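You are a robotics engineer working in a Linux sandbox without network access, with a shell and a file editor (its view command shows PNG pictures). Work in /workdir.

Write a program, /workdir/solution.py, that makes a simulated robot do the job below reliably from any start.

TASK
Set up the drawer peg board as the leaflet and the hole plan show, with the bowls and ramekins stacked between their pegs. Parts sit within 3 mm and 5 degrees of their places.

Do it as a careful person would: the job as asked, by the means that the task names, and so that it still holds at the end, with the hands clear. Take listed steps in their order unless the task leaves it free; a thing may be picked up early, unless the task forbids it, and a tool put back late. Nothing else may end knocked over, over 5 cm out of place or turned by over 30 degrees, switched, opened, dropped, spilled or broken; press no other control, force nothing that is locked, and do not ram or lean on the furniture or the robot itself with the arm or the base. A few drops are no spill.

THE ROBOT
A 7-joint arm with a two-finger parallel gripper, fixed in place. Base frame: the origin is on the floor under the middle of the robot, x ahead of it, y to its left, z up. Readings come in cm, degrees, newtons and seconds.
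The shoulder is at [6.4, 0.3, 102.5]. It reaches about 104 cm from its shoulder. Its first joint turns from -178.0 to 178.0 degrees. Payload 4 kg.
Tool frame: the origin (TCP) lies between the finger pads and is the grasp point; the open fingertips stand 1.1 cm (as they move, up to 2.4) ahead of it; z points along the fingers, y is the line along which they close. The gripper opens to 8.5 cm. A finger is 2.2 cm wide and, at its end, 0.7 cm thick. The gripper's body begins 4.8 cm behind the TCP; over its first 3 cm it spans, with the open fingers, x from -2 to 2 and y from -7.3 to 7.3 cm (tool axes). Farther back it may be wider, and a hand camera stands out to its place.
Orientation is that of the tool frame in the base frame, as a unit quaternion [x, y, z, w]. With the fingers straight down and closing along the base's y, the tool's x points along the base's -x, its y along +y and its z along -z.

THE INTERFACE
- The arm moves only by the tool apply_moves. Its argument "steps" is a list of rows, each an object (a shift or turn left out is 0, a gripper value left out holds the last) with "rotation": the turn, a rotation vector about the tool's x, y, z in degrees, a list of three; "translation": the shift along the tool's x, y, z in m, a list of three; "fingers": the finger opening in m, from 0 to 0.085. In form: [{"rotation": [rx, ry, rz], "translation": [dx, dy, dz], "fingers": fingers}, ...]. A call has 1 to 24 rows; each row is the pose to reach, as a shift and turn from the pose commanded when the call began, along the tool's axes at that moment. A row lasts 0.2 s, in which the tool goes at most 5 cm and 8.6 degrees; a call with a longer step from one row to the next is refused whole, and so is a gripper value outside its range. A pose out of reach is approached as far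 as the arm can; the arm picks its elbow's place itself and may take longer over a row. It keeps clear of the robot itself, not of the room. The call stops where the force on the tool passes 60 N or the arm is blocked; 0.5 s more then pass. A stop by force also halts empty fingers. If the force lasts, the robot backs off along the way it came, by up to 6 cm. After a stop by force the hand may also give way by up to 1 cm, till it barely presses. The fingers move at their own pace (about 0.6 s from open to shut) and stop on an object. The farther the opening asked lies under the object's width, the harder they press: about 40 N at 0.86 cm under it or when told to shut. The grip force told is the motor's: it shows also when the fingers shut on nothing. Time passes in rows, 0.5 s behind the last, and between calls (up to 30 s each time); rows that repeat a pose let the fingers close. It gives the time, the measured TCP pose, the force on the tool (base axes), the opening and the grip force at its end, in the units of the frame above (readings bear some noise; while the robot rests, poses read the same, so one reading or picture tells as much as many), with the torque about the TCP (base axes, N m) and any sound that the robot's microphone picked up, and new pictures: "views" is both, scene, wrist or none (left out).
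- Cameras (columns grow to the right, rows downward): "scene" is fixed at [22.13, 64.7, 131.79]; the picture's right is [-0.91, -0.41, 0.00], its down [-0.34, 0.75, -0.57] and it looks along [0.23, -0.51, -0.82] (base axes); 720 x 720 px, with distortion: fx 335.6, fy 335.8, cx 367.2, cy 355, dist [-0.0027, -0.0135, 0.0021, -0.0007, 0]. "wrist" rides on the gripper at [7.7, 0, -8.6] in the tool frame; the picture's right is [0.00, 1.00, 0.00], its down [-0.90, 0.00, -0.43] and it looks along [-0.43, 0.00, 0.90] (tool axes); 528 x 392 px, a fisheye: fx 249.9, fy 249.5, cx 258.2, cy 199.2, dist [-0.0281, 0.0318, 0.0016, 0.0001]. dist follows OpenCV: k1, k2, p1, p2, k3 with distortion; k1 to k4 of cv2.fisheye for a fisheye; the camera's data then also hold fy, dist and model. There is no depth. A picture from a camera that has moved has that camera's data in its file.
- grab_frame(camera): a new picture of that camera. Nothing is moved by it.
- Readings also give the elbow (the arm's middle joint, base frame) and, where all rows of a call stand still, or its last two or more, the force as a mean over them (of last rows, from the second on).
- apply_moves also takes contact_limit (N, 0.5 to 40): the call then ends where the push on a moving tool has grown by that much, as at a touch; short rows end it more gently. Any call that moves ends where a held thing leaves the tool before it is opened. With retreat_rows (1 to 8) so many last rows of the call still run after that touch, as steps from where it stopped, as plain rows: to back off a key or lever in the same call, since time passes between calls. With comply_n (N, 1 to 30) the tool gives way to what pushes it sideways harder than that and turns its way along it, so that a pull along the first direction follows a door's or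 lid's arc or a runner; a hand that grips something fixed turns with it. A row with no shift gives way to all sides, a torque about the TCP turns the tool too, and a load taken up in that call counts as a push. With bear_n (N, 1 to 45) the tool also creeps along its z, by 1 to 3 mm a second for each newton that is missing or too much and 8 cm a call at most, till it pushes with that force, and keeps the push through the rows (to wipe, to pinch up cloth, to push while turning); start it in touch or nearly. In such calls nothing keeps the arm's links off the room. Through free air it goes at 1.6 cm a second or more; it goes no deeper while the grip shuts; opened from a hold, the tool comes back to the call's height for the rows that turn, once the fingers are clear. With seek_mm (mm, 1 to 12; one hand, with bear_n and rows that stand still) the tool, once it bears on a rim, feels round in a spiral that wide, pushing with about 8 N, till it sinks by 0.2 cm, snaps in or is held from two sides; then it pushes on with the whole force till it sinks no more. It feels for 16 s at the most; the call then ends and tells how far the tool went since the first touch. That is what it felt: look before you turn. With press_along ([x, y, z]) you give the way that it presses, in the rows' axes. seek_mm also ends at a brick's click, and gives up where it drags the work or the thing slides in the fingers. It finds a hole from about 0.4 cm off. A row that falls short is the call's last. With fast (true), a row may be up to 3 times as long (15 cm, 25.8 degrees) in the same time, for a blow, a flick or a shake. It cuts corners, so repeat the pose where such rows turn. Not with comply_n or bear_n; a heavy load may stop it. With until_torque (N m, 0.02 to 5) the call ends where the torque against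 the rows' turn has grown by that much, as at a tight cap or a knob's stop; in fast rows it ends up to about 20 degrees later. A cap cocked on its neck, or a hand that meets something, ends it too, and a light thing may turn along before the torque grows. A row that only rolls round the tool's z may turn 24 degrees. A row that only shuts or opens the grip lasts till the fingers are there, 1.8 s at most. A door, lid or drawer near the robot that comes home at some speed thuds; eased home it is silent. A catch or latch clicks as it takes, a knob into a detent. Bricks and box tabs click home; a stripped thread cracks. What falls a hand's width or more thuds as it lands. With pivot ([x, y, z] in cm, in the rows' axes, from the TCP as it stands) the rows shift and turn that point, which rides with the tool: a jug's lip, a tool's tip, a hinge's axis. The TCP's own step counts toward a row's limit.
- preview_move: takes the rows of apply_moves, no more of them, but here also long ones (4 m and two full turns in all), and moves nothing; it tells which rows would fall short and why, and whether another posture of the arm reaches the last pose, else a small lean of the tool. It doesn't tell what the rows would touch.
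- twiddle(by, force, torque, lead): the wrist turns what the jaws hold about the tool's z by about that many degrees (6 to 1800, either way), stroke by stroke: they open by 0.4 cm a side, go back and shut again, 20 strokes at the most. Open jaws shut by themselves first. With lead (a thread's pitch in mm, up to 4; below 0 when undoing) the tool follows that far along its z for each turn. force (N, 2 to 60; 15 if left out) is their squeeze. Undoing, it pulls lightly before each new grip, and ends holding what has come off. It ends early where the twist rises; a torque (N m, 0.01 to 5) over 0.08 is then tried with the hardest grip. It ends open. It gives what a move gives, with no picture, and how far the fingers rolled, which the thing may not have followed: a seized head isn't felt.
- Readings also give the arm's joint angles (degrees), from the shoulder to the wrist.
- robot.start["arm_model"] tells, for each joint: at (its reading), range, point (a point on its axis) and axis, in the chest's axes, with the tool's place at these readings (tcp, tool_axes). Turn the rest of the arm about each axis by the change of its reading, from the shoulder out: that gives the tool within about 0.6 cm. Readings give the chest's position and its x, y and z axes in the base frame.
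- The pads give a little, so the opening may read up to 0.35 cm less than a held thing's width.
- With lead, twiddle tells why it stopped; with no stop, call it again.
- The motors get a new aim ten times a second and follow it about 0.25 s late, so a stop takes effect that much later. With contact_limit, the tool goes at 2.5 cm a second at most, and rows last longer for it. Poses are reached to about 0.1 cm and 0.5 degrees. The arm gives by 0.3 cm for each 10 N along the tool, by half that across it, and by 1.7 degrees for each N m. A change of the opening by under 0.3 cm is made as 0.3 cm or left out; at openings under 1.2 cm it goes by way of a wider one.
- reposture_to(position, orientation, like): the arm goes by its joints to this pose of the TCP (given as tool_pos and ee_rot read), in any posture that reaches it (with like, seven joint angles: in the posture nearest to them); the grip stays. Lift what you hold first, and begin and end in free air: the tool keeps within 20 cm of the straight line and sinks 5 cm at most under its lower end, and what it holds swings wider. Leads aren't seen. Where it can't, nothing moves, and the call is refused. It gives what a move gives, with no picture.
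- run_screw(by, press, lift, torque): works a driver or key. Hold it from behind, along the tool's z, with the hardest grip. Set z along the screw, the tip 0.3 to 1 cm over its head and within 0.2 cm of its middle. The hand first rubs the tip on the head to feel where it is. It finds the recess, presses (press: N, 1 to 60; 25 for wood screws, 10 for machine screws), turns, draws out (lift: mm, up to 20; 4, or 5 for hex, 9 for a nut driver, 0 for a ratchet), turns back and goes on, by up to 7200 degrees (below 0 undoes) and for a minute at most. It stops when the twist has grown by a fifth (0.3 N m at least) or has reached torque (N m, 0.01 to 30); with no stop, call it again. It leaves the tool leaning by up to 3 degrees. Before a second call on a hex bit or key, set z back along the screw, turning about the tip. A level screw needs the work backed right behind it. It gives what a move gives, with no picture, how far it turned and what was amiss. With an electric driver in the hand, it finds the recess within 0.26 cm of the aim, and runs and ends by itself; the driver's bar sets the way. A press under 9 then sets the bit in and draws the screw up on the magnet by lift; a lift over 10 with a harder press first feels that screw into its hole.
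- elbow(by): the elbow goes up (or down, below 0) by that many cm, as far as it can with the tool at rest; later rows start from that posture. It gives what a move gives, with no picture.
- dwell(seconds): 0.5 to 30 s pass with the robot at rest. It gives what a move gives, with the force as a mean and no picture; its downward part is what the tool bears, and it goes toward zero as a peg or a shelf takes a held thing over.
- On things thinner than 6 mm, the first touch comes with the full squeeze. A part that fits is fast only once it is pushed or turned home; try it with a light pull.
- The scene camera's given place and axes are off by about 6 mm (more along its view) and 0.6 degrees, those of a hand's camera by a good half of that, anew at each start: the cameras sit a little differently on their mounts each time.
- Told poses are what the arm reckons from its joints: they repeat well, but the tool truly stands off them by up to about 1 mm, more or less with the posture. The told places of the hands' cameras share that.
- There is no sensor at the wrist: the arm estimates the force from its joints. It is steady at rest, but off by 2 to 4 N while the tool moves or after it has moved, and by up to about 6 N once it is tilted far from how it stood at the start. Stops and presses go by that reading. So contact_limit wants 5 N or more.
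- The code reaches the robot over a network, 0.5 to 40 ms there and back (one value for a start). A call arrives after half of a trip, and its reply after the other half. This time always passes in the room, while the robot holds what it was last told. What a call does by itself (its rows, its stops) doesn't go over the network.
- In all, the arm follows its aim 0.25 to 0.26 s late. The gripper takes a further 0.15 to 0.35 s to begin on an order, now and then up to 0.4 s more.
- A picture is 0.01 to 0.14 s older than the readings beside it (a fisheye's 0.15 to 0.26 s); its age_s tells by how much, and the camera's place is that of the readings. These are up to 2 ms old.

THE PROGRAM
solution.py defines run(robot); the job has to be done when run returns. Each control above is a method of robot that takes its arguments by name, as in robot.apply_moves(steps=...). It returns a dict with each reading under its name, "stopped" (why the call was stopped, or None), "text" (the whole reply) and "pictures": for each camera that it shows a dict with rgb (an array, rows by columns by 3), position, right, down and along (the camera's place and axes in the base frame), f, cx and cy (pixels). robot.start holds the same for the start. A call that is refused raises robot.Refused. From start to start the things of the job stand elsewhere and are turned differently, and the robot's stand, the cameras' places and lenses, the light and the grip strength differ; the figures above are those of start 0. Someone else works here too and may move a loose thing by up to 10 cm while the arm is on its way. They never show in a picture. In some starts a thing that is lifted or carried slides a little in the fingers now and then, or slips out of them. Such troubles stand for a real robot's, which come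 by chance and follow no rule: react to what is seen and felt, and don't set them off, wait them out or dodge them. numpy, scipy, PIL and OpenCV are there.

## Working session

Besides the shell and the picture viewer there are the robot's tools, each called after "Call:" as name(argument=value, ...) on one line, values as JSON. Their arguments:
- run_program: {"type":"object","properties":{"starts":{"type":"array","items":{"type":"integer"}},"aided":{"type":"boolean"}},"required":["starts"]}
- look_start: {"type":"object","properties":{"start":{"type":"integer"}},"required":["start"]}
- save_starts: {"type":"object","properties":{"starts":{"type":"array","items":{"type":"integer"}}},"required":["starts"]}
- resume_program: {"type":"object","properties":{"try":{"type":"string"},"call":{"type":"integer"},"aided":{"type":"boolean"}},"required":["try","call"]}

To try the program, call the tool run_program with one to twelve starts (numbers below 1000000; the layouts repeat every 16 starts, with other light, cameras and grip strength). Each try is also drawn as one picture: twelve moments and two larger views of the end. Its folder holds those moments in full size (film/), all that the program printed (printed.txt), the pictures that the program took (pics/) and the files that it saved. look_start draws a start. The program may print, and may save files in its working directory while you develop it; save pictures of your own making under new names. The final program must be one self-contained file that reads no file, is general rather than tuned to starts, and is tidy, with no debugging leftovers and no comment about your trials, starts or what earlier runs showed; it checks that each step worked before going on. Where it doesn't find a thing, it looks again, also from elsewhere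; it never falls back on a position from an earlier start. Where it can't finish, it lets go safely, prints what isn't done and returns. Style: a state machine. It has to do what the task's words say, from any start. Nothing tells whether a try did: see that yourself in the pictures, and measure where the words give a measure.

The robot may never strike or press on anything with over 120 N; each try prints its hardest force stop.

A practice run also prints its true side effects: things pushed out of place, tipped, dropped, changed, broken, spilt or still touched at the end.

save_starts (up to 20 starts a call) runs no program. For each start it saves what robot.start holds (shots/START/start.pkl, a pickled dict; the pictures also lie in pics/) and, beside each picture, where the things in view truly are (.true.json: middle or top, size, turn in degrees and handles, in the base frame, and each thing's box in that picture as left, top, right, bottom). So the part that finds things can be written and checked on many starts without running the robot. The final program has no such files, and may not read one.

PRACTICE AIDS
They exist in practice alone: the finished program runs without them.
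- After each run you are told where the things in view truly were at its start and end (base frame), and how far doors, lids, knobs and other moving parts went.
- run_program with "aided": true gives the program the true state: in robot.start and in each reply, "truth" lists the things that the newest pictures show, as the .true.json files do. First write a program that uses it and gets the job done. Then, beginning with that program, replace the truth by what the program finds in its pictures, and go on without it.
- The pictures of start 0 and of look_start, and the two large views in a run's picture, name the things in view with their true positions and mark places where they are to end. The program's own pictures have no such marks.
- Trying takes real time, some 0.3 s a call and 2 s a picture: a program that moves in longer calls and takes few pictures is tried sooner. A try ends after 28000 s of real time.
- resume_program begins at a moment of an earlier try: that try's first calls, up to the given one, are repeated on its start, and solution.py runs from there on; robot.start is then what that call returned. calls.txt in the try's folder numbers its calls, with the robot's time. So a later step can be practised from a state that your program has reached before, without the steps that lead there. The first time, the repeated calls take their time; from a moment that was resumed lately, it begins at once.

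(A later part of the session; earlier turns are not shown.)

View /workdir/runs/009_start4/film.png

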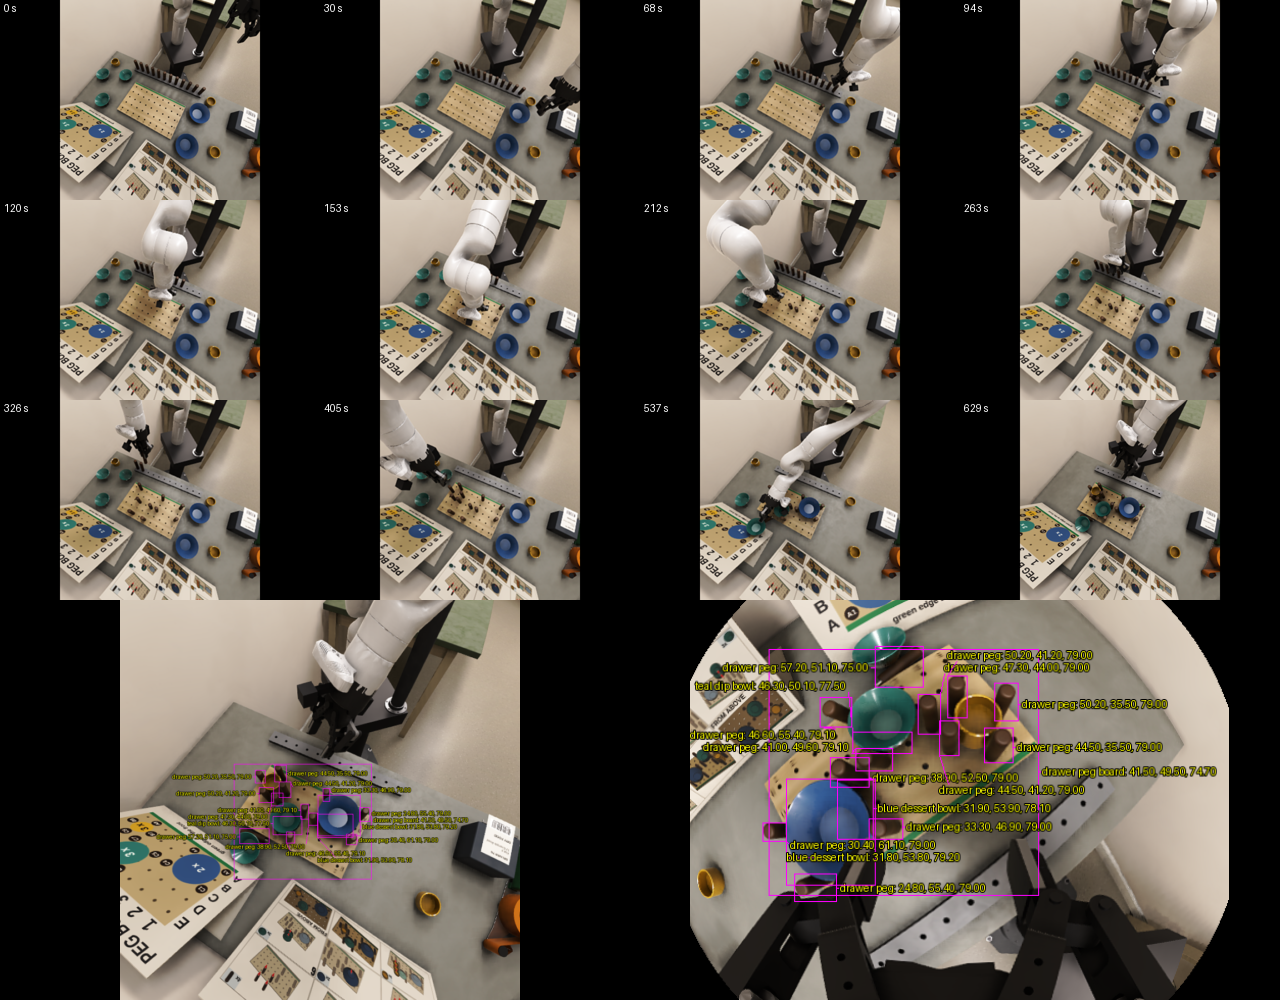

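```bash
cd /workdir; ls; ls src dev tmp runs; wc -l src/*.py dev/*.py; cat build.sh; cat src/10_geometry.py src/20_board.py src/25_hand.py
```

```text
build.sh
dev
pics
runs
shots
solution.py
src
start0
tmp
dev:
base.py
e1.py
e2.py
e3.py
e4.py
e5.py
head.py
wrap.py

runs:
002_start1
003_start0
004_start0
005_start0
006_start0
007_start1
007_start2
008_start0
008_start12
008_start4
008_start7
009_start4

src:
10_geometry.py
20_board.py
25_hand.py
30_colour.py
35_pegs.py
40_dishes.py
50_arm.py

tmp:
cal.py
crop.py
lib.py
m0.png
m1.png
m2.png
m3.png
mont.py
s.png
s1.png
sheet.py
t1.py
t2.py
t3.py
t4.py
t5.py
t6.py
t7.py
t8.py
t9.py
w.png
z.png
z.py
z2.py
  137 src/10_geometry.py
   99 src/20_board.py
   37 src/25_hand.py
   41 src/30_colour.py
   88 src/35_pegs.py
  115 src/40_dishes.py
  106 src/50_arm.py
   40 dev/base.py
   30 dev/e1.py
   56 dev/e2.py
   46 dev/e3.py
   93 dev/e4.py
   75 dev/e5.py
   38 dev/head.py
   29 dev/wrap.py
 1030 total
#!/bin/bash
# usage: build.sh [dev files...]
cd /workdir; cat src/*.py "$@" dev/wrap.py > solution.py; python3 -c "import ast;ast.parse(open('solution.py').read())"
import cv2
import numpy as np
from scipy.optimize import least_squares
from scipy.spatial.transform import Rotation

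UP = np.array([0.0, 0.0, 1.0])
PITCH = 4.0
HOLE_RADIUS = 0.43
GRID = np.array([[PITCH * (c - 4), PITCH * (r - 2), 0.0] for r in range(5) for c in range(9)])
DOTS = GRID + 0.06 * UP


def turn(axis, degrees):
    return Rotation.from_euler(axis, degrees, degrees=True).as_matrix()


def spin(rotation_vector):
    return cv2.Rodrigues(np.asarray(rotation_vector, float))[0]


def unit(v):
    return v / np.linalg.norm(v, axis=-1, keepdims=True)


def wrap(degrees):
    return (degrees + 180.0) % 360.0 - 180.0


def heading(v):
    return float(np.degrees(np.arctan2(v[1], v[0])))


def flat_distance(a, b):
    return float(np.hypot(a[0] - b[0], a[1] - b[1]))


def hand_axes(facing, pitch=0.0, roll=0.0):
    """Tool axes with the fingers down and the camera on the side of the compass angle `facing`.

    A pitch swings the fingertips toward the camera's side, a roll toward the tool's +y.
    """
    return turn("z", facing) @ np.diag([1.0, -1.0, -1.0]) @ turn("y", pitch) @ turn("x", -roll)


class View:
    """A picture with its camera; `mount` corrects the told place (turn and shift in camera axes)."""

    def __init__(self, picture, mount=np.zeros(6)):
        self.picture = picture
        self.rgb = np.asarray(picture["rgb"], np.float32)
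        u, _, vt = np.linalg.svd(np.array([picture["right"], picture["down"], picture["along"]], float).T)
        self.told_axes = u @ vt
        self.told_place = np.array(picture["position"], float)
        self.focal = np.array([picture["f"], picture.get("fy", picture["f"])], float)
        self.middle = np.array([picture["cx"], picture["cy"]], float)
        self.dist = np.zeros(5)
        told = np.asarray(picture.get("dist", []), float)
        self.dist[:len(told)] = told
        self.fisheye = picture.get("model") == "fisheye"
        self.clear = np.ones(self.rgb.shape[:2], np.uint8)
        self.set_mount(mount)

    def set_mount(self, mount):
        self.axes = self.told_axes @ spin(mount[:3])
        self.place = self.told_place + self.told_axes @ mount[3:]

    def project(self, points):
        c = (np.asarray(points, float) - self.place) @ self.axes
        k = self.dist
        if self.fisheye:
            r = np.maximum(np.hypot(c[..., 0], c[..., 1]), 1e-9)
            t = np.minimum(np.arctan2(r, c[..., 2]), 1.6)
            t2 = t * t
            plane = c[..., :2] * (t * (1 + t2 * (k[0] + t2 * (k[1] + t2 * (k[2] + t2 * k[3])))) / r)[..., None]
        else:
            plane = c[..., :2] / np.maximum(c[..., 2:], 1e-3)
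            x, y = plane[..., 0], plane[..., 1]
            r2 = np.minimum(x * x + y * y, 3.0)
            gain = 1 + r2 * (k[0] + r2 * (k[1] + r2 * k[4]))
            x, y = np.clip(x, -3, 3), np.clip(y, -3, 3)
            plane = np.stack([x * gain + 2 * k[2] * x * y + k[3] * (r2 + 2 * x * x),
                              y * gain + 2 * k[3] * x * y + k[2] * (r2 + 2 * y * y)], -1)
        return plane * self.focal + self.middle

    def at_pixels(self, image, pixels):
        """Values of an image of this view at these pixels, and which of them are in clear sight."""
        shape = pixels.shape[:-1]
        grid = np.clip(pixels, -9, 9999).astype(np.float32).reshape(-1, shape[-1], 2)
        values = cv2.remap(image, grid, None, cv2.INTER_LINEAR, borderMode=cv2.BORDER_REPLICATE)
        seen = cv2.remap(self.clear, grid, None, cv2.INTER_NEAREST) > 0
        return values.reshape(shape + image.shape[2:]), seen.reshape(shape)

    def at(self, image, points):
        return self.at_pixels(image, self.project(points))


class Board:
    """The peg board: the top of its middle hole, and the heading from column 1 to column 9."""

    def __init__(self, centre, yaw):
        self.centre = np.array(centre, float)
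        self.yaw = float(yaw)
        self.axes = turn("z", yaw)

    def point(self, local):
        return self.centre + np.asarray(local, float) @ self.axes.T

    def local(self, points):
        return (np.asarray(points, float) - self.centre) @ self.axes

    def hole(self, name):
        return self.point(GRID[9 * "ABCDE".index(name[0]) + int(name[1]) - 1])


def plane_points(centre, axes, half_size, per_cm):
    """A raster of points on a level plane."""
    u, v = (np.arange(-int(h * per_cm), int(h * per_cm) + 1) / per_cm for h in half_size)
    return centre + u[None, :, None] * axes[:, 0] + v[:, None, None] * axes[:, 1]


def measure_holes(view, board):
    """Indices and exact pixels of those holes that show cleanly near where `board` puts them."""
    patch = plane_points(np.zeros(3), np.eye(3), (0.9, 0.9), 15)
    reach = np.hypot(patch[..., 0], patch[..., 1])
    ring = (reach > 0.66) & (reach < 0.86)
    spots = board.point(DOTS)
    red = np.ascontiguousarray(view.rgb[..., 0])
    for window in (0.9, 0.75, 0.65, 0.65):
        values, seen = view.at(red, spots[:, None, None] + patch)
        wood = np.maximum(np.median(values[:, ring], axis=1), 1.0)[:, None, None]
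        dark = np.clip((0.85 * wood - values) / (0.55 * wood), 0, 1) * (reach < window)
        area = dark.sum((1, 2))
        spots = spots + (dark[..., None] * patch).sum((1, 2)) / np.maximum(area, 1e-6)[:, None]
    radius = np.sqrt(area / np.pi) / 15
    clean = (values[:, ring] < 0.62 * wood[:, 0]).mean(1) < 0.03
    good = seen.all((1, 2)) & clean & (wood[:, 0, 0] > 45) & (np.abs(radius - HOLE_RADIUS) < 0.1)
    return np.flatnonzero(good), view.project(spots[good])


def dark_dots(view, centre, half_size):
    """Places of hole-sized dark dots on a bright ground, taken to lie level with `centre`."""
    points = plane_points(centre, np.eye(3), (half_size, half_size), 5)
    red, seen = view.at(np.ascontiguousarray(view.rgb[..., 0]), points)
    core = cv2.GaussianBlur(red, (0, 0), 1.0)
    ring = np.zeros((11, 11), np.uint8)
    cv2.circle(ring, (5, 5), 5, 1, 1)
    ground = cv2.erode(cv2.GaussianBlur(red, (0, 0), 0.7), ring)
    lowest = core <= cv2.erode(core, np.ones((7, 7), np.uint8))
    return points[lowest & seen & (core < 0.86 * ground) & (ground > 50)]


def grow_lattice(dots, seed):
    """Dots that continue a square cross of neighbours round the seed, and their lattice indices."""
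    offsets = dots[:, :2] - dots[seed, :2]
    length = np.hypot(*offsets.T)
    near = offsets[(length > 0.75 * PITCH) & (length < 1.3 * PITCH)]
    for a in near:
        cross = np.array([[-a[1], a[0]], -a])
        gaps = np.linalg.norm(near[None] - cross[:, None], axis=2)
        if gaps.min(1).max() > 0.6:
            continue
        basis, origin = np.array([a, near[gaps[0].argmin()]]), np.zeros(2)
        for reach in (1, 2, 4, 8, 8):
            exact = (offsets - origin) @ np.linalg.inv(basis)
            index = np.round(exact)
            member = (np.abs(exact - index).max(1) < 0.13) & (np.abs(index).max(1) <= reach)
            design = np.column_stack([index[member], np.ones(member.sum())])
            if np.linalg.matrix_rank(design) < 3:
                return None
            solved = np.linalg.lstsq(design, offsets[member], rcond=None)[0]
            basis, origin = solved[:2], solved[2]
            if np.linalg.det(basis) < 0.4 * PITCH ** 2:
                return None
        return np.flatnonzero(member), index[member].astype(int)
    return None


def fit_board(view, board, holes, pixels, free_height):
    """The board that best explains these hole pixels, and the median misfit in pixels."""
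    def moved(x):
        return Board(board.centre + [x[0], x[1], x[3] if free_height else 0.0], board.yaw + x[2])

    fit = least_squares(lambda x: (view.project(moved(x).point(DOTS[holes])) - pixels).ravel(),
                        np.zeros(3 + free_height), loss="soft_l1", f_scale=0.5)
    return moved(fit.x), float(np.median(np.hypot(*fit.fun.reshape(-1, 2).T)))


def outline_fit(view, board):
    """How well the green front edge and the bare wood at the other edges agree with `board`."""
    run = np.linspace(-1, 1, 25)
    front = np.column_stack([17 * run, 0 * run - 10.3, 0 * run])
    others = np.concatenate([np.column_stack([17 * run, 0 * run + 10.0, 0 * run]),
                             np.column_stack([0 * run - 18.0, 8 * run, 0 * run]),
                             np.column_stack([0 * run + 18.0, 8 * run, 0 * run])])
    colours, seen = view.at(view.rgb, board.point(front))
    green = seen & (colours[:, 1] > 1.05 * colours[:, 0])
    colours, seen = view.at(view.rgb, board.point(others))
    inner, _ = view.at(view.rgb, board.point(GRID[:8] + [2, 6, 0]))
    wood = np.median(inner[:, 2] / (inner[:, 0] + 1))
    foreign = seen & (colours[:, 2] / (colours[:, 0] + 1) > wood + 0.17) & (colours[:, 0] > 50)
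    return green.mean() - foreign.mean()


def find_board(view, around, half_size, least=14):
    """Searches a picture for the grid of holes; gives the board and its count of holes, or None."""
    dots = dark_dots(view, around, half_size)
    spent = np.zeros(len(dots), bool)
    found = []
    for seed in range(len(dots)):
        lattice = None if spent[seed] else grow_lattice(dots, seed)
        if lattice is None or len(lattice[0]) < least:
            continue
        members, index = lattice
        spent[members] = True
        windows = []
        for _ in range(4):
            index = np.column_stack([index[:, 1], -index[:, 0]])
            for column in range(index[:, 0].min() - 4, index[:, 0].max()):
                for row in range(index[:, 1].min() - 2, index[:, 1].max()):
                    cell = index - [column, row]
                    inside = (cell >= 0).all(1) & (cell < [9, 5]).all(1)
                    windows.append((inside.sum(), members[inside], cell[inside] @ [1, 9]))
        most = max(w[0] for w in windows)
        for count, member, holes in windows:
            if count < max(least, most - 1):
                continue
            seen, model = dots[member, 0] + 1j * dots[member, 1], GRID[holes, 0] + 1j * GRID[holes, 1]
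            yaw = np.angle(np.vdot(model - model.mean(), seen - seen.mean()))
            centre = seen.mean() - np.exp(1j * yaw) * model.mean()
            board = Board([centre.real, centre.imag, around[2]], np.degrees(yaw))
            board, misfit = fit_board(view, board, holes, view.project(dots[member]), True)
            if misfit < 1.6:
                found.append((count + 10 * outline_fit(view, board), board, count))
    if not found:
        return None
    return max(found, key=lambda f: f[0])[1:]


def fingertip_reach(opening):
    """How far the fingertips stand ahead of the TCP; they swing forward as they close."""
    return np.sqrt(5.75 ** 2 - (opening / 2 - 0.57) ** 2) - 3.3


def finger_parts(opening):
    """The fingers as prisms along the tool's x: (half width, corners in y and z)."""
    y, z = opening / 2, fingertip_reach(opening)
    driver = np.array([5.5, -6.35]) + opening / 8.5 * np.array([0.7, -2.35])
    one = [(1.1, [(y, z), (y + 0.8, z), (y + 0.8, z - 3.75), (y, z - 3.75)]),
           (1.4, [(y, z - 3.6), (y + 1.3, z - 3.3), (y + 3.1, z - 4.7), (y + 3.1, z - 5.7), (y + 0.2, z - 5.7)]),
           (1.95, [(y + 0.05, z - 3.9), (y + 1.2, z - 3.9), (2.0, -8.6), (0.6, -8.6)]),
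           (1.4, [(y + 3.1, z - 4.7), driver + [1.0, 0.6], driver + [1.0, -0.7], (2.5, -9.9), (2.0, -8.6),
                  (y + 1.2, z - 3.9)])]
    return [(half, np.array(corners) * [side, 1]) for half, corners in one for side in (-1, 1)]


def prism_points(half, corners, spacing):
    """Points along all edges of a prism."""
    ring = np.concatenate([np.linspace(a, b, int(np.linalg.norm(b - a) / spacing) + 2)[:-1]
                           for a, b in zip(corners, np.roll(corners, -1, 0))])
    return np.concatenate([np.column_stack([np.full(len(ring), x), ring]) for x in (-half, 0.0, half)])


def mask_hand(view, position, axes, opening):
    """Strikes the hand and the fisheye's black corners from the view's clear sight."""
    rows, columns = np.indices(view.clear.shape)
    view.clear = (np.hypot(columns - view.middle[0], rows - view.middle[1]) < 262).astype(np.uint8)
    hidden = np.zeros_like(view.clear)
    palm = (2.0, np.array([(-3.6, -5.9), (3.6, -5.9), (3.6, -9.5), (-3.6, -9.5)]))
    for half, corners in finger_parts(opening) + [palm]:
        pixels = view.project(position + prism_points(half, corners, 1.0) @ axes.T)
        cv2.fillConvexPoly(hidden, cv2.convexHull(np.round(pixels).astype(np.int32)), 1)
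    view.clear[cv2.dilate(hidden, np.ones((3, 3), np.uint8)) > 0] = 0
    return view
```

```bash
cd /workdir; cat src/30_colour.py src/35_pegs.py src/40_dishes.py
```

```text
def table_grey(view, board):
    """The colour of the bare table round the board, which serves as this camera's neutral."""
    local = plane_points(np.array([0.0, -0.25, -1.5]), np.eye(3), (23.0, 15.0), 2).reshape(-1, 3)
    local = local[(np.abs(local[:, 0]) > 20.5) | (np.abs(local[:, 1]) > 13.0)]
    colours, seen = view.at(view.rgb, board.point(local))
    colours = colours[seen & (colours.min(1) > 30) & (colours.max(1) < 250)]
    tint = np.median(colours / colours[:, 1:2], axis=0)
    return tint / tint.mean()


def ramp(x, low, high):
    return np.clip((x - low) / (high - low), 0.0, 1.0)


def paint(view, grey):
    """Gives the view a soft mask and a strength image for each kind of part."""
    view.even = cv2.GaussianBlur(view.rgb, (0, 0), 0.6) / grey.astype(np.float32)
    r, g, b = cv2.split(view.even)
    soft = cv2.GaussianBlur(view.even, (0, 0), 0.7) + 4.0
    x, y = np.log(soft[..., 0] / soft[..., 1]), np.log(soft[..., 2] / soft[..., 1])
    lit = ramp(soft.max(2), 20, 32)
    view.mask = {
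        "blue": lit * ramp(y, 0.14, 0.26) * ramp(-x, 0.0, 0.08),
        "teal": lit * ramp(-x, 0.14, 0.28) * ramp(y, -0.26, -0.16) * ramp(-y - 0.4 * x, -0.1, 0.0),
        "ramekin": lit * ramp(-y, 0.45, 0.62) * ramp(x, 0.03, 0.1) * ramp(-x - 0.12 * y, -0.36, -0.3),
        "peg": ramp(soft.max(2), 11, 17) * ramp(x + 0.35 * y, 0.05, 0.11) * ramp(y, -0.68, -0.54) * ramp(-x, -0.62, -0.5),
        "paper": ramp(-np.hypot(x - 0.02, y + 0.02), -0.16, -0.1) * lit,
    }
    view.tone = np.log(view.even + 12.0)
    view.strength = {"blue": b - r, "teal": g - r, "ramekin": r - b}
    return view


def peak_place(response):
    """The exact place of the highest value in each row."""
    best = response[:, 1:-1].argmax(1) + 1
    rows = np.arange(len(response))
    left, top, right = (response[rows, best + k] for k in (-1, 0, 1))
    return best + np.clip(0.5 * (left - right) / np.minimum(left - 2 * top + right, -1e-6), -0.5, 0.5), top


PEG_RADIUS, PEG_BODY, PEG_PIN, PEG_FILLET = 0.98, 8.0, 1.0, 0.35
FOOT_ARC, TOP_ARC, FLANKS = slice(0, 18), slice(18, 42), slice(42, 70)


def dot(a, b):
    return (a * b).sum(-1, keepdims=True)


def peg_outline(view, top, down):
    """Pixels on the outline of a peg seen from above its top, and the outward direction at each."""
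    top, down = top[..., None, :], down[..., None, :]
    radial = view.place - top - dot(view.place - top, down) * down
    edge = np.arccos(np.minimum(PEG_RADIUS / np.linalg.norm(radial, axis=-1, keepdims=True), 1.0))
    flank = np.linspace(0.6, PEG_BODY - 0.3, 14)
    of_edge = np.concatenate([np.linspace(-1, 1, 18), np.linspace(1, -1, 24), np.repeat([-1.0, 1.0], 14)])[:, None]
    rounds = np.concatenate([np.zeros(18), np.linspace(0, 2 * np.pi, 24), np.zeros(28)])[:, None]
    depth = np.concatenate([np.full(18, PEG_BODY), np.full(24, PEG_FILLET), flank, flank])[:, None]
    end = np.concatenate([np.ones(18), -np.ones(24), np.zeros(28)])[:, None]
    fillet = PEG_FILLET * (end < 0)
    angle = edge * of_edge + rounds
    spoke = np.cos(angle) * unit(radial) + np.sin(angle) * np.cross(down, unit(radial))
    core = top + depth * down + (PEG_RADIUS - fillet) * spoke
    a, b = dot(view.place - core, spoke), end * dot(view.place - core, down)
    slope = np.abs(end) * (np.arctan2(b, a) + end * np.arccos(fillet / np.maximum(np.hypot(a, b), 0.5)))
    normal = np.cos(slope) * spoke + end * np.sin(slope) * down
    pixels = view.project(core + fillet * normal)
    return pixels, unit(view.project(core + (fillet + 0.05) * normal) - pixels)


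def outline_strength(view, top, down):
    """How clearly the outline of a dark peg shows, from 0 to 1, for each of many supposed pegs."""
    pixels, outward = peg_outline(view, top, down)
    inside, seen = view.at_pixels(view.tone, pixels - 1.5 * outward)
    outside, also_seen = view.at_pixels(view.tone, pixels + 1.5 * outward)
    seen &= also_seen
    step = np.tanh(np.abs(outside - inside).mean(-1) / 0.2) * seen
    parts = [step[..., part].sum(-1) / np.maximum(seen[..., part].sum(-1), 8) for part in (FOOT_ARC, TOP_ARC, FLANKS)]
    return np.mean(parts, axis=0)


def outline_edges(view, top, down, search):
    """The strongest edge near each point of a peg's outline: its pixel, outward direction and weight."""
    pixels, outward = peg_outline(view, top, down)
    along = np.arange(-search - 1, search + 1.01, 0.25)
    colours, seen = view.at_pixels(view.even, pixels[:, None] + outward[:, None] * along[:, None])
    response = np.linalg.norm(colours[:, 8:] - colours[:, :-8], axis=2)
    place, height = peak_place(response)
    inner = (place > 1.1) & (place < response.shape[1] - 2.1)
    seen = np.take_along_axis(seen, np.round(place).astype(int)[:, None] + [0, 4, 8], 1).all(1)
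    return pixels + outward * (0.25 * place - search)[:, None], outward, seen * inner * ramp(height, 6.0, 24.0)


def fit_peg(views, pose, start, spread, searches=(4.0, 2.0, 1.5)):
    """Fits the figures from which `pose` makes a peg's top and direction; they stay within about `spread`.

    Gives the figures, and the share of the outline that fits at the foot, at the top and on the flanks.
    """
    x = np.array(start, float)
    for search in searches:
        edges = [outline_edges(view, *pose(x), search) for view in views]

        def gaps(x):
            return [dot(peg_outline(view, *pose(x))[0] - found, outward)[:, 0]
                    for view, (found, outward, _) in zip(views, edges)]

        weights = np.array([weight for _, _, weight in edges])
        x = least_squares(lambda x: np.concatenate([(weights * gaps(x)).ravel(), 0.5 * (x - start) / spread]),
                          x, loss="cauchy", f_scale=0.5 if search < 3 else 1.5).x
    fits = (np.abs(gaps(x)) < 0.8) & (weights > 0.2)
    return x, np.array([fits[:, part].mean() for part in (FOOT_ARC, TOP_ARC, FLANKS)])


def standing_pegs(view, centre, axes, half_size):
    """Tops of upright pegs that show within a level rectangle round `centre`; each with its clearness."""
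    points = plane_points(centre, axes, half_size, 3)
    brown = np.mean([view.at(view.mask["peg"] * view.clear, points - depth * UP)[0] for depth in range(8)], axis=0)
    likely = brown > 0.45
    score = np.zeros(brown.shape, np.float32)
    if likely.any():
        score[likely] = outline_strength(view, points[likely], -UP) * brown[likely] ** 0.5
    peak = (score >= cv2.dilate(score, np.ones((13, 13), np.uint8))) & (score > 0.45)
    found = []
    for point in points[peak]:
        shift, shares = fit_peg([view], lambda x: (point + [x[0], x[1], 0.0], -UP), np.zeros(2), 1.0)
        found.append((point + [shift[0], shift[1], 0.0], shares))
    return found


class Kind:
    """The shape of one kind of dish."""

    def __init__(self, name, radius, foot_radius, height):
        self.name, self.radius, self.foot_radius, self.height = name, radius, foot_radius, height


BLUE = Kind("blue", 5.91, 2.9, 5.0)
TEAL = Kind("teal", 4.41, 2.2, 3.85)
RAMEKIN = Kind("ramekin", 2.7, 2.3, 3.22)


def ring_kernel(inner, outer, per_cm):
    reach = np.hypot(*(np.indices((2 * int(outer * per_cm) + 3,) * 2) - int(outer * per_cm) - 1)) / per_cm
    kernel = ((reach >= inner) & (reach <= outer)).astype(np.float32)
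    return kernel / kernel.sum()


def across(normal):
    """Two unit vectors square to the normal and to each other."""
    a = unit(np.cross(normal, [1.0, 0.0, 0.0] if abs(normal[0]) < 0.8 else [0.0, 1.0, 0.0]))
    return a, np.cross(normal, a)


def circle(normal, count):
    a, b = across(normal)
    angle = np.arange(count) * 2 * np.pi / count
    return np.outer(np.cos(angle), a) + np.outer(np.sin(angle), b)


def rim_candidates(view, kind, centre, axes, half_size):
    """Places, level with `centre`, where a ring of the kind's colour and size shows; best first."""
    points = plane_points(centre, axes, np.add(half_size, kind.radius), 4)
    mask, seen = view.at(view.mask[kind.name], points)
    seen = seen.astype(np.float32)

    def mean_over(inner, outer):
        kernel = ring_kernel(inner, outer, 4)
        share = cv2.filter2D(seen, -1, kernel, borderType=cv2.BORDER_CONSTANT)
        return cv2.filter2D(mask * seen, -1, kernel, borderType=cv2.BORDER_CONSTANT) / np.maximum(share, 0.55)

    score = mean_over(kind.radius - 0.8, kind.radius - 0.15) - mean_over(kind.radius + 0.25, kind.radius + 1.0)
    peak = (score >= cv2.dilate(score, np.ones((15, 15), np.uint8))) & (score > 0.35)
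    return points[peak][np.argsort(-score[peak])]


class Rim:
    """A dish's rim as measured: its middle, its normal, and how much of it was seen to fit."""

    def __init__(self, centre, normal=UP, share=0.0, support=0.0, misfit=9.0):
        self.centre, self.normal = np.array(centre, float), np.array(normal, float)
        self.share, self.support, self.misfit = share, support, misfit

    def lean(self):
        return float(np.degrees(np.arccos(np.clip(self.normal[2], -1, 1))))


def rim_points(view, kind, rim, search):
    """Points, in the rim's supposed plane, through which the camera sees the rim; and how many could show."""
    step = max(0.025, 0.35 * np.linalg.norm(rim.centre - view.place) / view.focal[0])
    ridge = kind is RAMEKIN
    radius = kind.radius - (0.15 if ridge else 0.0)
    margin = max(4, int(0.3 / step))
    count = int(search / step) + margin
    radii = radius + step * np.arange(-count, count + 1)
    spokes = circle(rim.normal, 120)
    pixels = view.project(rim.centre + spokes[:, None] * radii[:, None])
    strength, seen = view.at_pixels(view.strength[kind.name], pixels)
    mask, _ = view.at_pixels(view.mask[kind.name], pixels)
    size = len(radii) - 2 * margin

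    def shifted(values, by):
        return values[:, margin + by:margin + by + size]

    if ridge:
        strength = cv2.GaussianBlur(strength, (0, 0), sigmaX=0.06 / step, sigmaY=0.01)
        sides = np.stack([shifted(strength, -margin), shifted(strength, margin)])
        response = (shifted(strength, 0) - sides.max(0)) * shifted(mask, 0)
    else:
        response = (shifted(strength, -2) - shifted(strength, 2)) * shifted(mask, -4) * (1.2 - shifted(mask, 4))
    place, height = peak_place(response)
    visible = seen[:, count - margin:count + margin + 1].all(1)
    keep = visible & (height > 4.0) & seen[np.arange(len(place)), np.round(place).astype(int) + margin]
    found = radii[margin] + step * place
    return (rim.centre + spokes * found[:, None])[keep], radius, visible.sum(), step


def fit_rim(views, kind, rim, freedom=2, searches=(1.0, 0.5, 0.3)):
    """Fits the rim in these views; `freedom` 2 shifts it level, 3 adds its height and 5 its lean."""
    for search in searches:
        traces = [rim_points(view, kind, rim, search) for view in views]
        eyes = np.concatenate([np.tile(view.place, (len(t[0]), 1)) for view, t in zip(views, traces)])
        if len(eyes) < 15:
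            return Rim(rim.centre, rim.normal)
        rays = np.concatenate([t[0] for t in traces]) - eyes
        tolerance = np.concatenate([np.full(len(t[0]), max(0.07, 2.5 * t[3])) for t in traces])
        a, b = across(rim.normal)

        def moved(x):
            x = np.concatenate([x, np.zeros(5 - freedom)])
            return rim.centre + x[:3], unit(rim.normal + x[3] * a + x[4] * b)

        def gaps(x):
            centre, normal = moved(x)
            hits = eyes + rays * (((centre - eyes) @ normal) / (rays @ normal))[:, None]
            return np.concatenate([(np.linalg.norm(hits - centre, axis=1) - traces[0][1]) / tolerance, 0.3 * x])

        x = least_squares(gaps, np.zeros(freedom), loss="soft_l1", f_scale=0.5).x
        fit = least_squares(gaps, x, loss="cauchy", f_scale=0.5)
        fits = np.abs(fit.fun[:-freedom]) < 1
        rim = Rim(*moved(fit.x), fits.sum() / max(1, sum(t[2] for t in traces)), fits.sum() / 120,
                  float(np.median(np.abs(fit.fun[:-freedom]) * tolerance)))
    return rim
```

```bash
cd /workdir; cat src/50_arm.py dev/wrap.py tmp/lib.py; ls src/0*; cat src/0*
```

```text
class Halted(Exception):
    """A move ended before its goal."""


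def angle_between(a, b):
    return float(np.degrees(Rotation.from_matrix(a.T @ b).magnitude()))


def righting(direction, wanted):
    """The smallest turn that brings one direction onto another."""
    axis = np.cross(direction, wanted)
    size = np.linalg.norm(axis)
    return spin(axis / max(size, 1e-9) * np.arctan2(size, direction @ wanted))


class Arm:
    """Moves the arm by poses in the base frame, and keeps its commanded and its measured pose."""

    def __init__(self, robot):
        self.robot = robot
        model = robot.start["arm_model"]
        joints = np.array(model["point"], float)
        self.shoulder = joints[1] + robot.start["chest position"]
        self.hand_length = np.linalg.norm(joints[5] - model["tcp"])
        self.stretch = np.linalg.norm(joints[3] - joints[1]) + np.linalg.norm(joints[5] - joints[3])
        self.note(robot.start)
        self.aim, self.aim_axes = self.position, self.axes
        self.fingers = min(self.opening, 8.5)

    def note(self, reply):
        self.reply = reply
        self.position = np.array(reply["tool_pos"], float)
        self.axes = Rotation.from_quat(reply["ee_rot"]).as_matrix()
        self.opening = float(reply["opening"])
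        self.joints = np.array(reply["joint angles"], float)

    def azimuth(self, point):
        return heading(point - self.shoulder)

    def slack(self, position, axes):
        """How far the arm is from being stretched straight in this pose."""
        return self.stretch - np.linalg.norm(position - self.hand_length * axes[:, 2] - self.shoulder)

    def send(self, poses, **options):
        rows = [{"translation": ((position - self.aim) @ self.aim_axes / 100).tolist(),
                 "rotation": Rotation.from_matrix(self.aim_axes.T @ axes).as_rotvec(degrees=True).tolist(),
                 "fingers": self.fingers / 100} for position, axes in poses]
        self.note(self.robot.apply_moves(steps=rows, **options))
        self.aim, self.aim_axes = poses[-1]
        return self.reply["stopped"]

    def go(self, *path, step=4.0, settle=1, views=None):
        """Moves through poses (position, axes), easing in and out of each."""
        poses, (position, axes) = [], (self.aim, self.aim_axes)
        for goal, goal_axes in path:
            swing = Rotation.from_matrix(axes.T @ goal_axes).as_rotvec()
            count = int(max(np.linalg.norm(goal - position) / step, np.degrees(np.linalg.norm(swing)) / 7.5) + 0.999)
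            pace = np.array([0.5, *np.ones(count - 1), 0.5] if count > 1 else [1.0])
            for part in np.cumsum(pace) / pace.sum():
                poses.append((position + part * (goal - position), axes @ spin(part * swing)))
            poses.append(poses[-1])
            position, axes = poses[-1]
        poses += [(position, axes)] * (settle - 1)
        for first in range(0, len(poses), 22):
            options = {"views": views} if views and first + 22 >= len(poses) else {}
            stopped = self.send(poses[first:first + 22], **options)
            if stopped or np.linalg.norm(self.position - self.aim) > 1.0 or angle_between(self.axes, self.aim_axes) > 4:
                self.aim, self.aim_axes = self.position, self.axes
                raise Halted(stopped or "the arm fell short")
        self.aim = self.aim + 0.2 * (self.position - self.aim)

    def shift(self, by, **options):
        self.go((self.aim + by, self.aim_axes), **options)

    def trim(self, point, target, tolerance):
        """Corrects the aim until a point that rides with the tool stands at the target."""
        for _ in range(4):
            error = target - self.position - self.axes @ point
            print("      trim", error, angle_between(self.axes, self.aim_axes))  # dbg
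            if np.hypot(*error[:2]) < tolerance:
                return
            self.shift(error * [1, 1, 0], settle=2)

    def feel(self, by, limit, step=0.5):
        """Moves slowly in a straight line, up to a touch; tells whether there was one."""
        start, way = self.aim, unit(by)
        count = min(23, int(np.linalg.norm(by) / step) + 1)
        poses = [(start + by * (k + 1) / count, self.aim_axes) for k in range(count)]
        stopped = self.send(poses + poses[-1:], contact_limit=limit)
        if stopped:
            self.aim = start + way * ((self.position - start) @ way)
        return bool(stopped)

    def grip(self, opening, views=None):
        self.fingers = opening
        self.send([(self.aim, self.aim_axes)] * 2, **({"views": views} if views else {}))

    def repose(self, position, axes):
        """Goes to a pose by the joints, into a posture with the elbow up."""
        azimuth = self.azimuth(position)
        like = [azimuth, 25.0, 0.0, 85.0, 0.0, 70.0, wrap(heading(axes[:, 0]) - azimuth)]
        self.note(self.robot.reposture_to(position=position.tolist(), like=like,
                                          orientation=Rotation.from_matrix(axes).as_quat().tolist()))
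        self.aim, self.aim_axes = position, axes


import pickle, time, traceback
np.set_printoptions(precision=2, suppress=True, linewidth=200)
MODEL = {'at': [124.56, -43.19, 82.32, 88.13, 43.07, 96.49, 141.13], 'range': [[-175.0, 175.0], [-126.0, 126.0], [-175.0, 175.0], [2.0, 145.0], [-175.0, 175.0], [-117.0, 117.0], [-175.0, 175.0]], 'point': [[6.0, 0.0, -12.84], [6.44, 0.3, 0.0], [15.14, -11.19, 15.34], [22.97, -22.72, 31.11], [38.76, -9.39, 33.94], [46.93, -2.77, 35.16], [46.96, -2.73, 18.42]], 'axis': [[0.0, 0.0, 1.0], [-0.8235, -0.5673, 0.0], [-0.3883, 0.5636, -0.7291], [-0.52, 0.5192, 0.6783], [-0.7731, -0.6237, -0.1152], [-0.6279, 0.7783, -0.0002], [-0.0019, -0.0013, 1.0]], 'slides': [False, False, False, False, False, False, False], 'tcp': [46.98, -2.71, 4.21], 'tool_axes': [[-1.0, -0.0005, -0.0019], [-0.0005, 1.0, 0.0013], [0.0019, 0.0013, -1.0]]}
class Logged:
    def __init__(s, robot):
        s.robot = robot; s.start = dict(robot.start); s.start.setdefault('arm_model', MODEL); s.start.setdefault('pictures', {}); s.Refused = robot.Refused; s.log = [('start', robot.start)]; s.tag = ''
    def __getattr__(s, name):
        f = getattr(s.robot, name)
        def call(**kw):
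            d = f(**kw)
            s.log.append((s.tag, d))
            if 'tool_pos' in d:
                print(f"  [{len(s.log)-1}] {name[:6]} n={len(kw.get('steps', []))} t={d['clock']} p={d['tool_pos']} F={d['wrist_force']} op={d['opening']} g={d['grasp_force']} q={[round(q) for q in d['joint angles']]}",
                      'PIC' if d.get('pictures') else '', d['stopped'] or '',
                      [l for l in d['text'].split('\n') if l.split(':')[0] not in KNOWN] or '')
            return d
        return call
KNOWN = {'clock','tool_pos','ee_rot','wrist_force','mean force','ft_torque','opening','grasp_force','joint angles','elbow',"joints allow a turn about the tool's z of",'chest position','chest axes',''}
_run = run
def run(robot):
    r = Logged(robot)
    try:
        _run(r)
    except Exception:
        traceback.print_exc(); print(traceback.format_exc())
    finally:
        pickle.dump(r.log, open('log.pkl', 'wb'))
import glob,pickle,json,time
for _f in sorted(glob.glob('/workdir/src/*.py')): exec(compile(open(_f).read(),_f,'exec'))
np.set_printoptions(precision=2, suppress=True, linewidth=180)
def shot(s): return pickle.load(open(f'/workdir/shots/{s}/start.pkl','rb'))
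def truth(s): return json.load(open(f'/workdir/shots/{s}/pics/000_scene.true.json'))['things']
def true_board(s):
    b=truth(s)[0]; B=Board(b['centre'][:2]+[75.5],b['yaw']); return Board(B.point([0,.25,0]),B.yaw)
def rlog(r): return pickle.load(open(glob.glob(f'/workdir/runs/{r}*/log.pkl')[0],'rb'))
def calib(shots,board):
    obs=[]
    for pic in shots:
        v=View(pic); b=find_board(v,board.centre,30)[0]; i,uv=measure_holes(v,b); obs.append((v,i,uv))
    def f(x):
        b=Board(board.centre+x[6:9],board.yaw+x[9]); out=[]
        for v,i,uv in obs:
            v.set_mount(x[:6]); out.append((v.project(b.point(DOTS[i]))-uv).ravel())
        return np.concatenate(out)
    r=least_squares(f,np.zeros(10),loss='soft_l1',f_scale=0.3)
    print('cal',np.degrees(r.x[:3]),r.x[3:],np.sqrt((r.fun**2).mean()),[len(o[1]) for o in obs])
    return r.x[:6],Board(board.centre+r.x[6:9],board.yaw+r.x[9])
def wview(d,mount,g):
    v=View(d['pictures']['wrist'],mount); R=Rotation.from_quat(d['ee_rot']).as_matrix()
    return paint(mask_hand(v,np.array(d['tool_pos']),R,d['opening']),g)
def draw(v,pegs,s=2):
    im=cv2.resize((255*(v.rgb/255)**0.7).astype(np.uint8)[...,::-1],None,fx=s,fy=s,interpolation=cv2.INTER_CUBIC)
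    cs,_=cv2.findContours(cv2.resize(v.clear,None,fx=s,fy=s,interpolation=cv2.INTER_NEAREST),cv2.RETR_LIST,cv2.CHAIN_APPROX_NONE); cv2.drawContours(im,cs,-1,(255,0,255),1)
    for top,down in pegs:
        for p in peg_outline(v,top,down)[0]: cv2.circle(im,tuple(np.round((p+.5)*s-.5).astype(int).tolist()),1,(0,255,0),-1)
    return imls: cannot access 'src/0*': No such file or directory
cat: 'src/0*': No such file or directory
```

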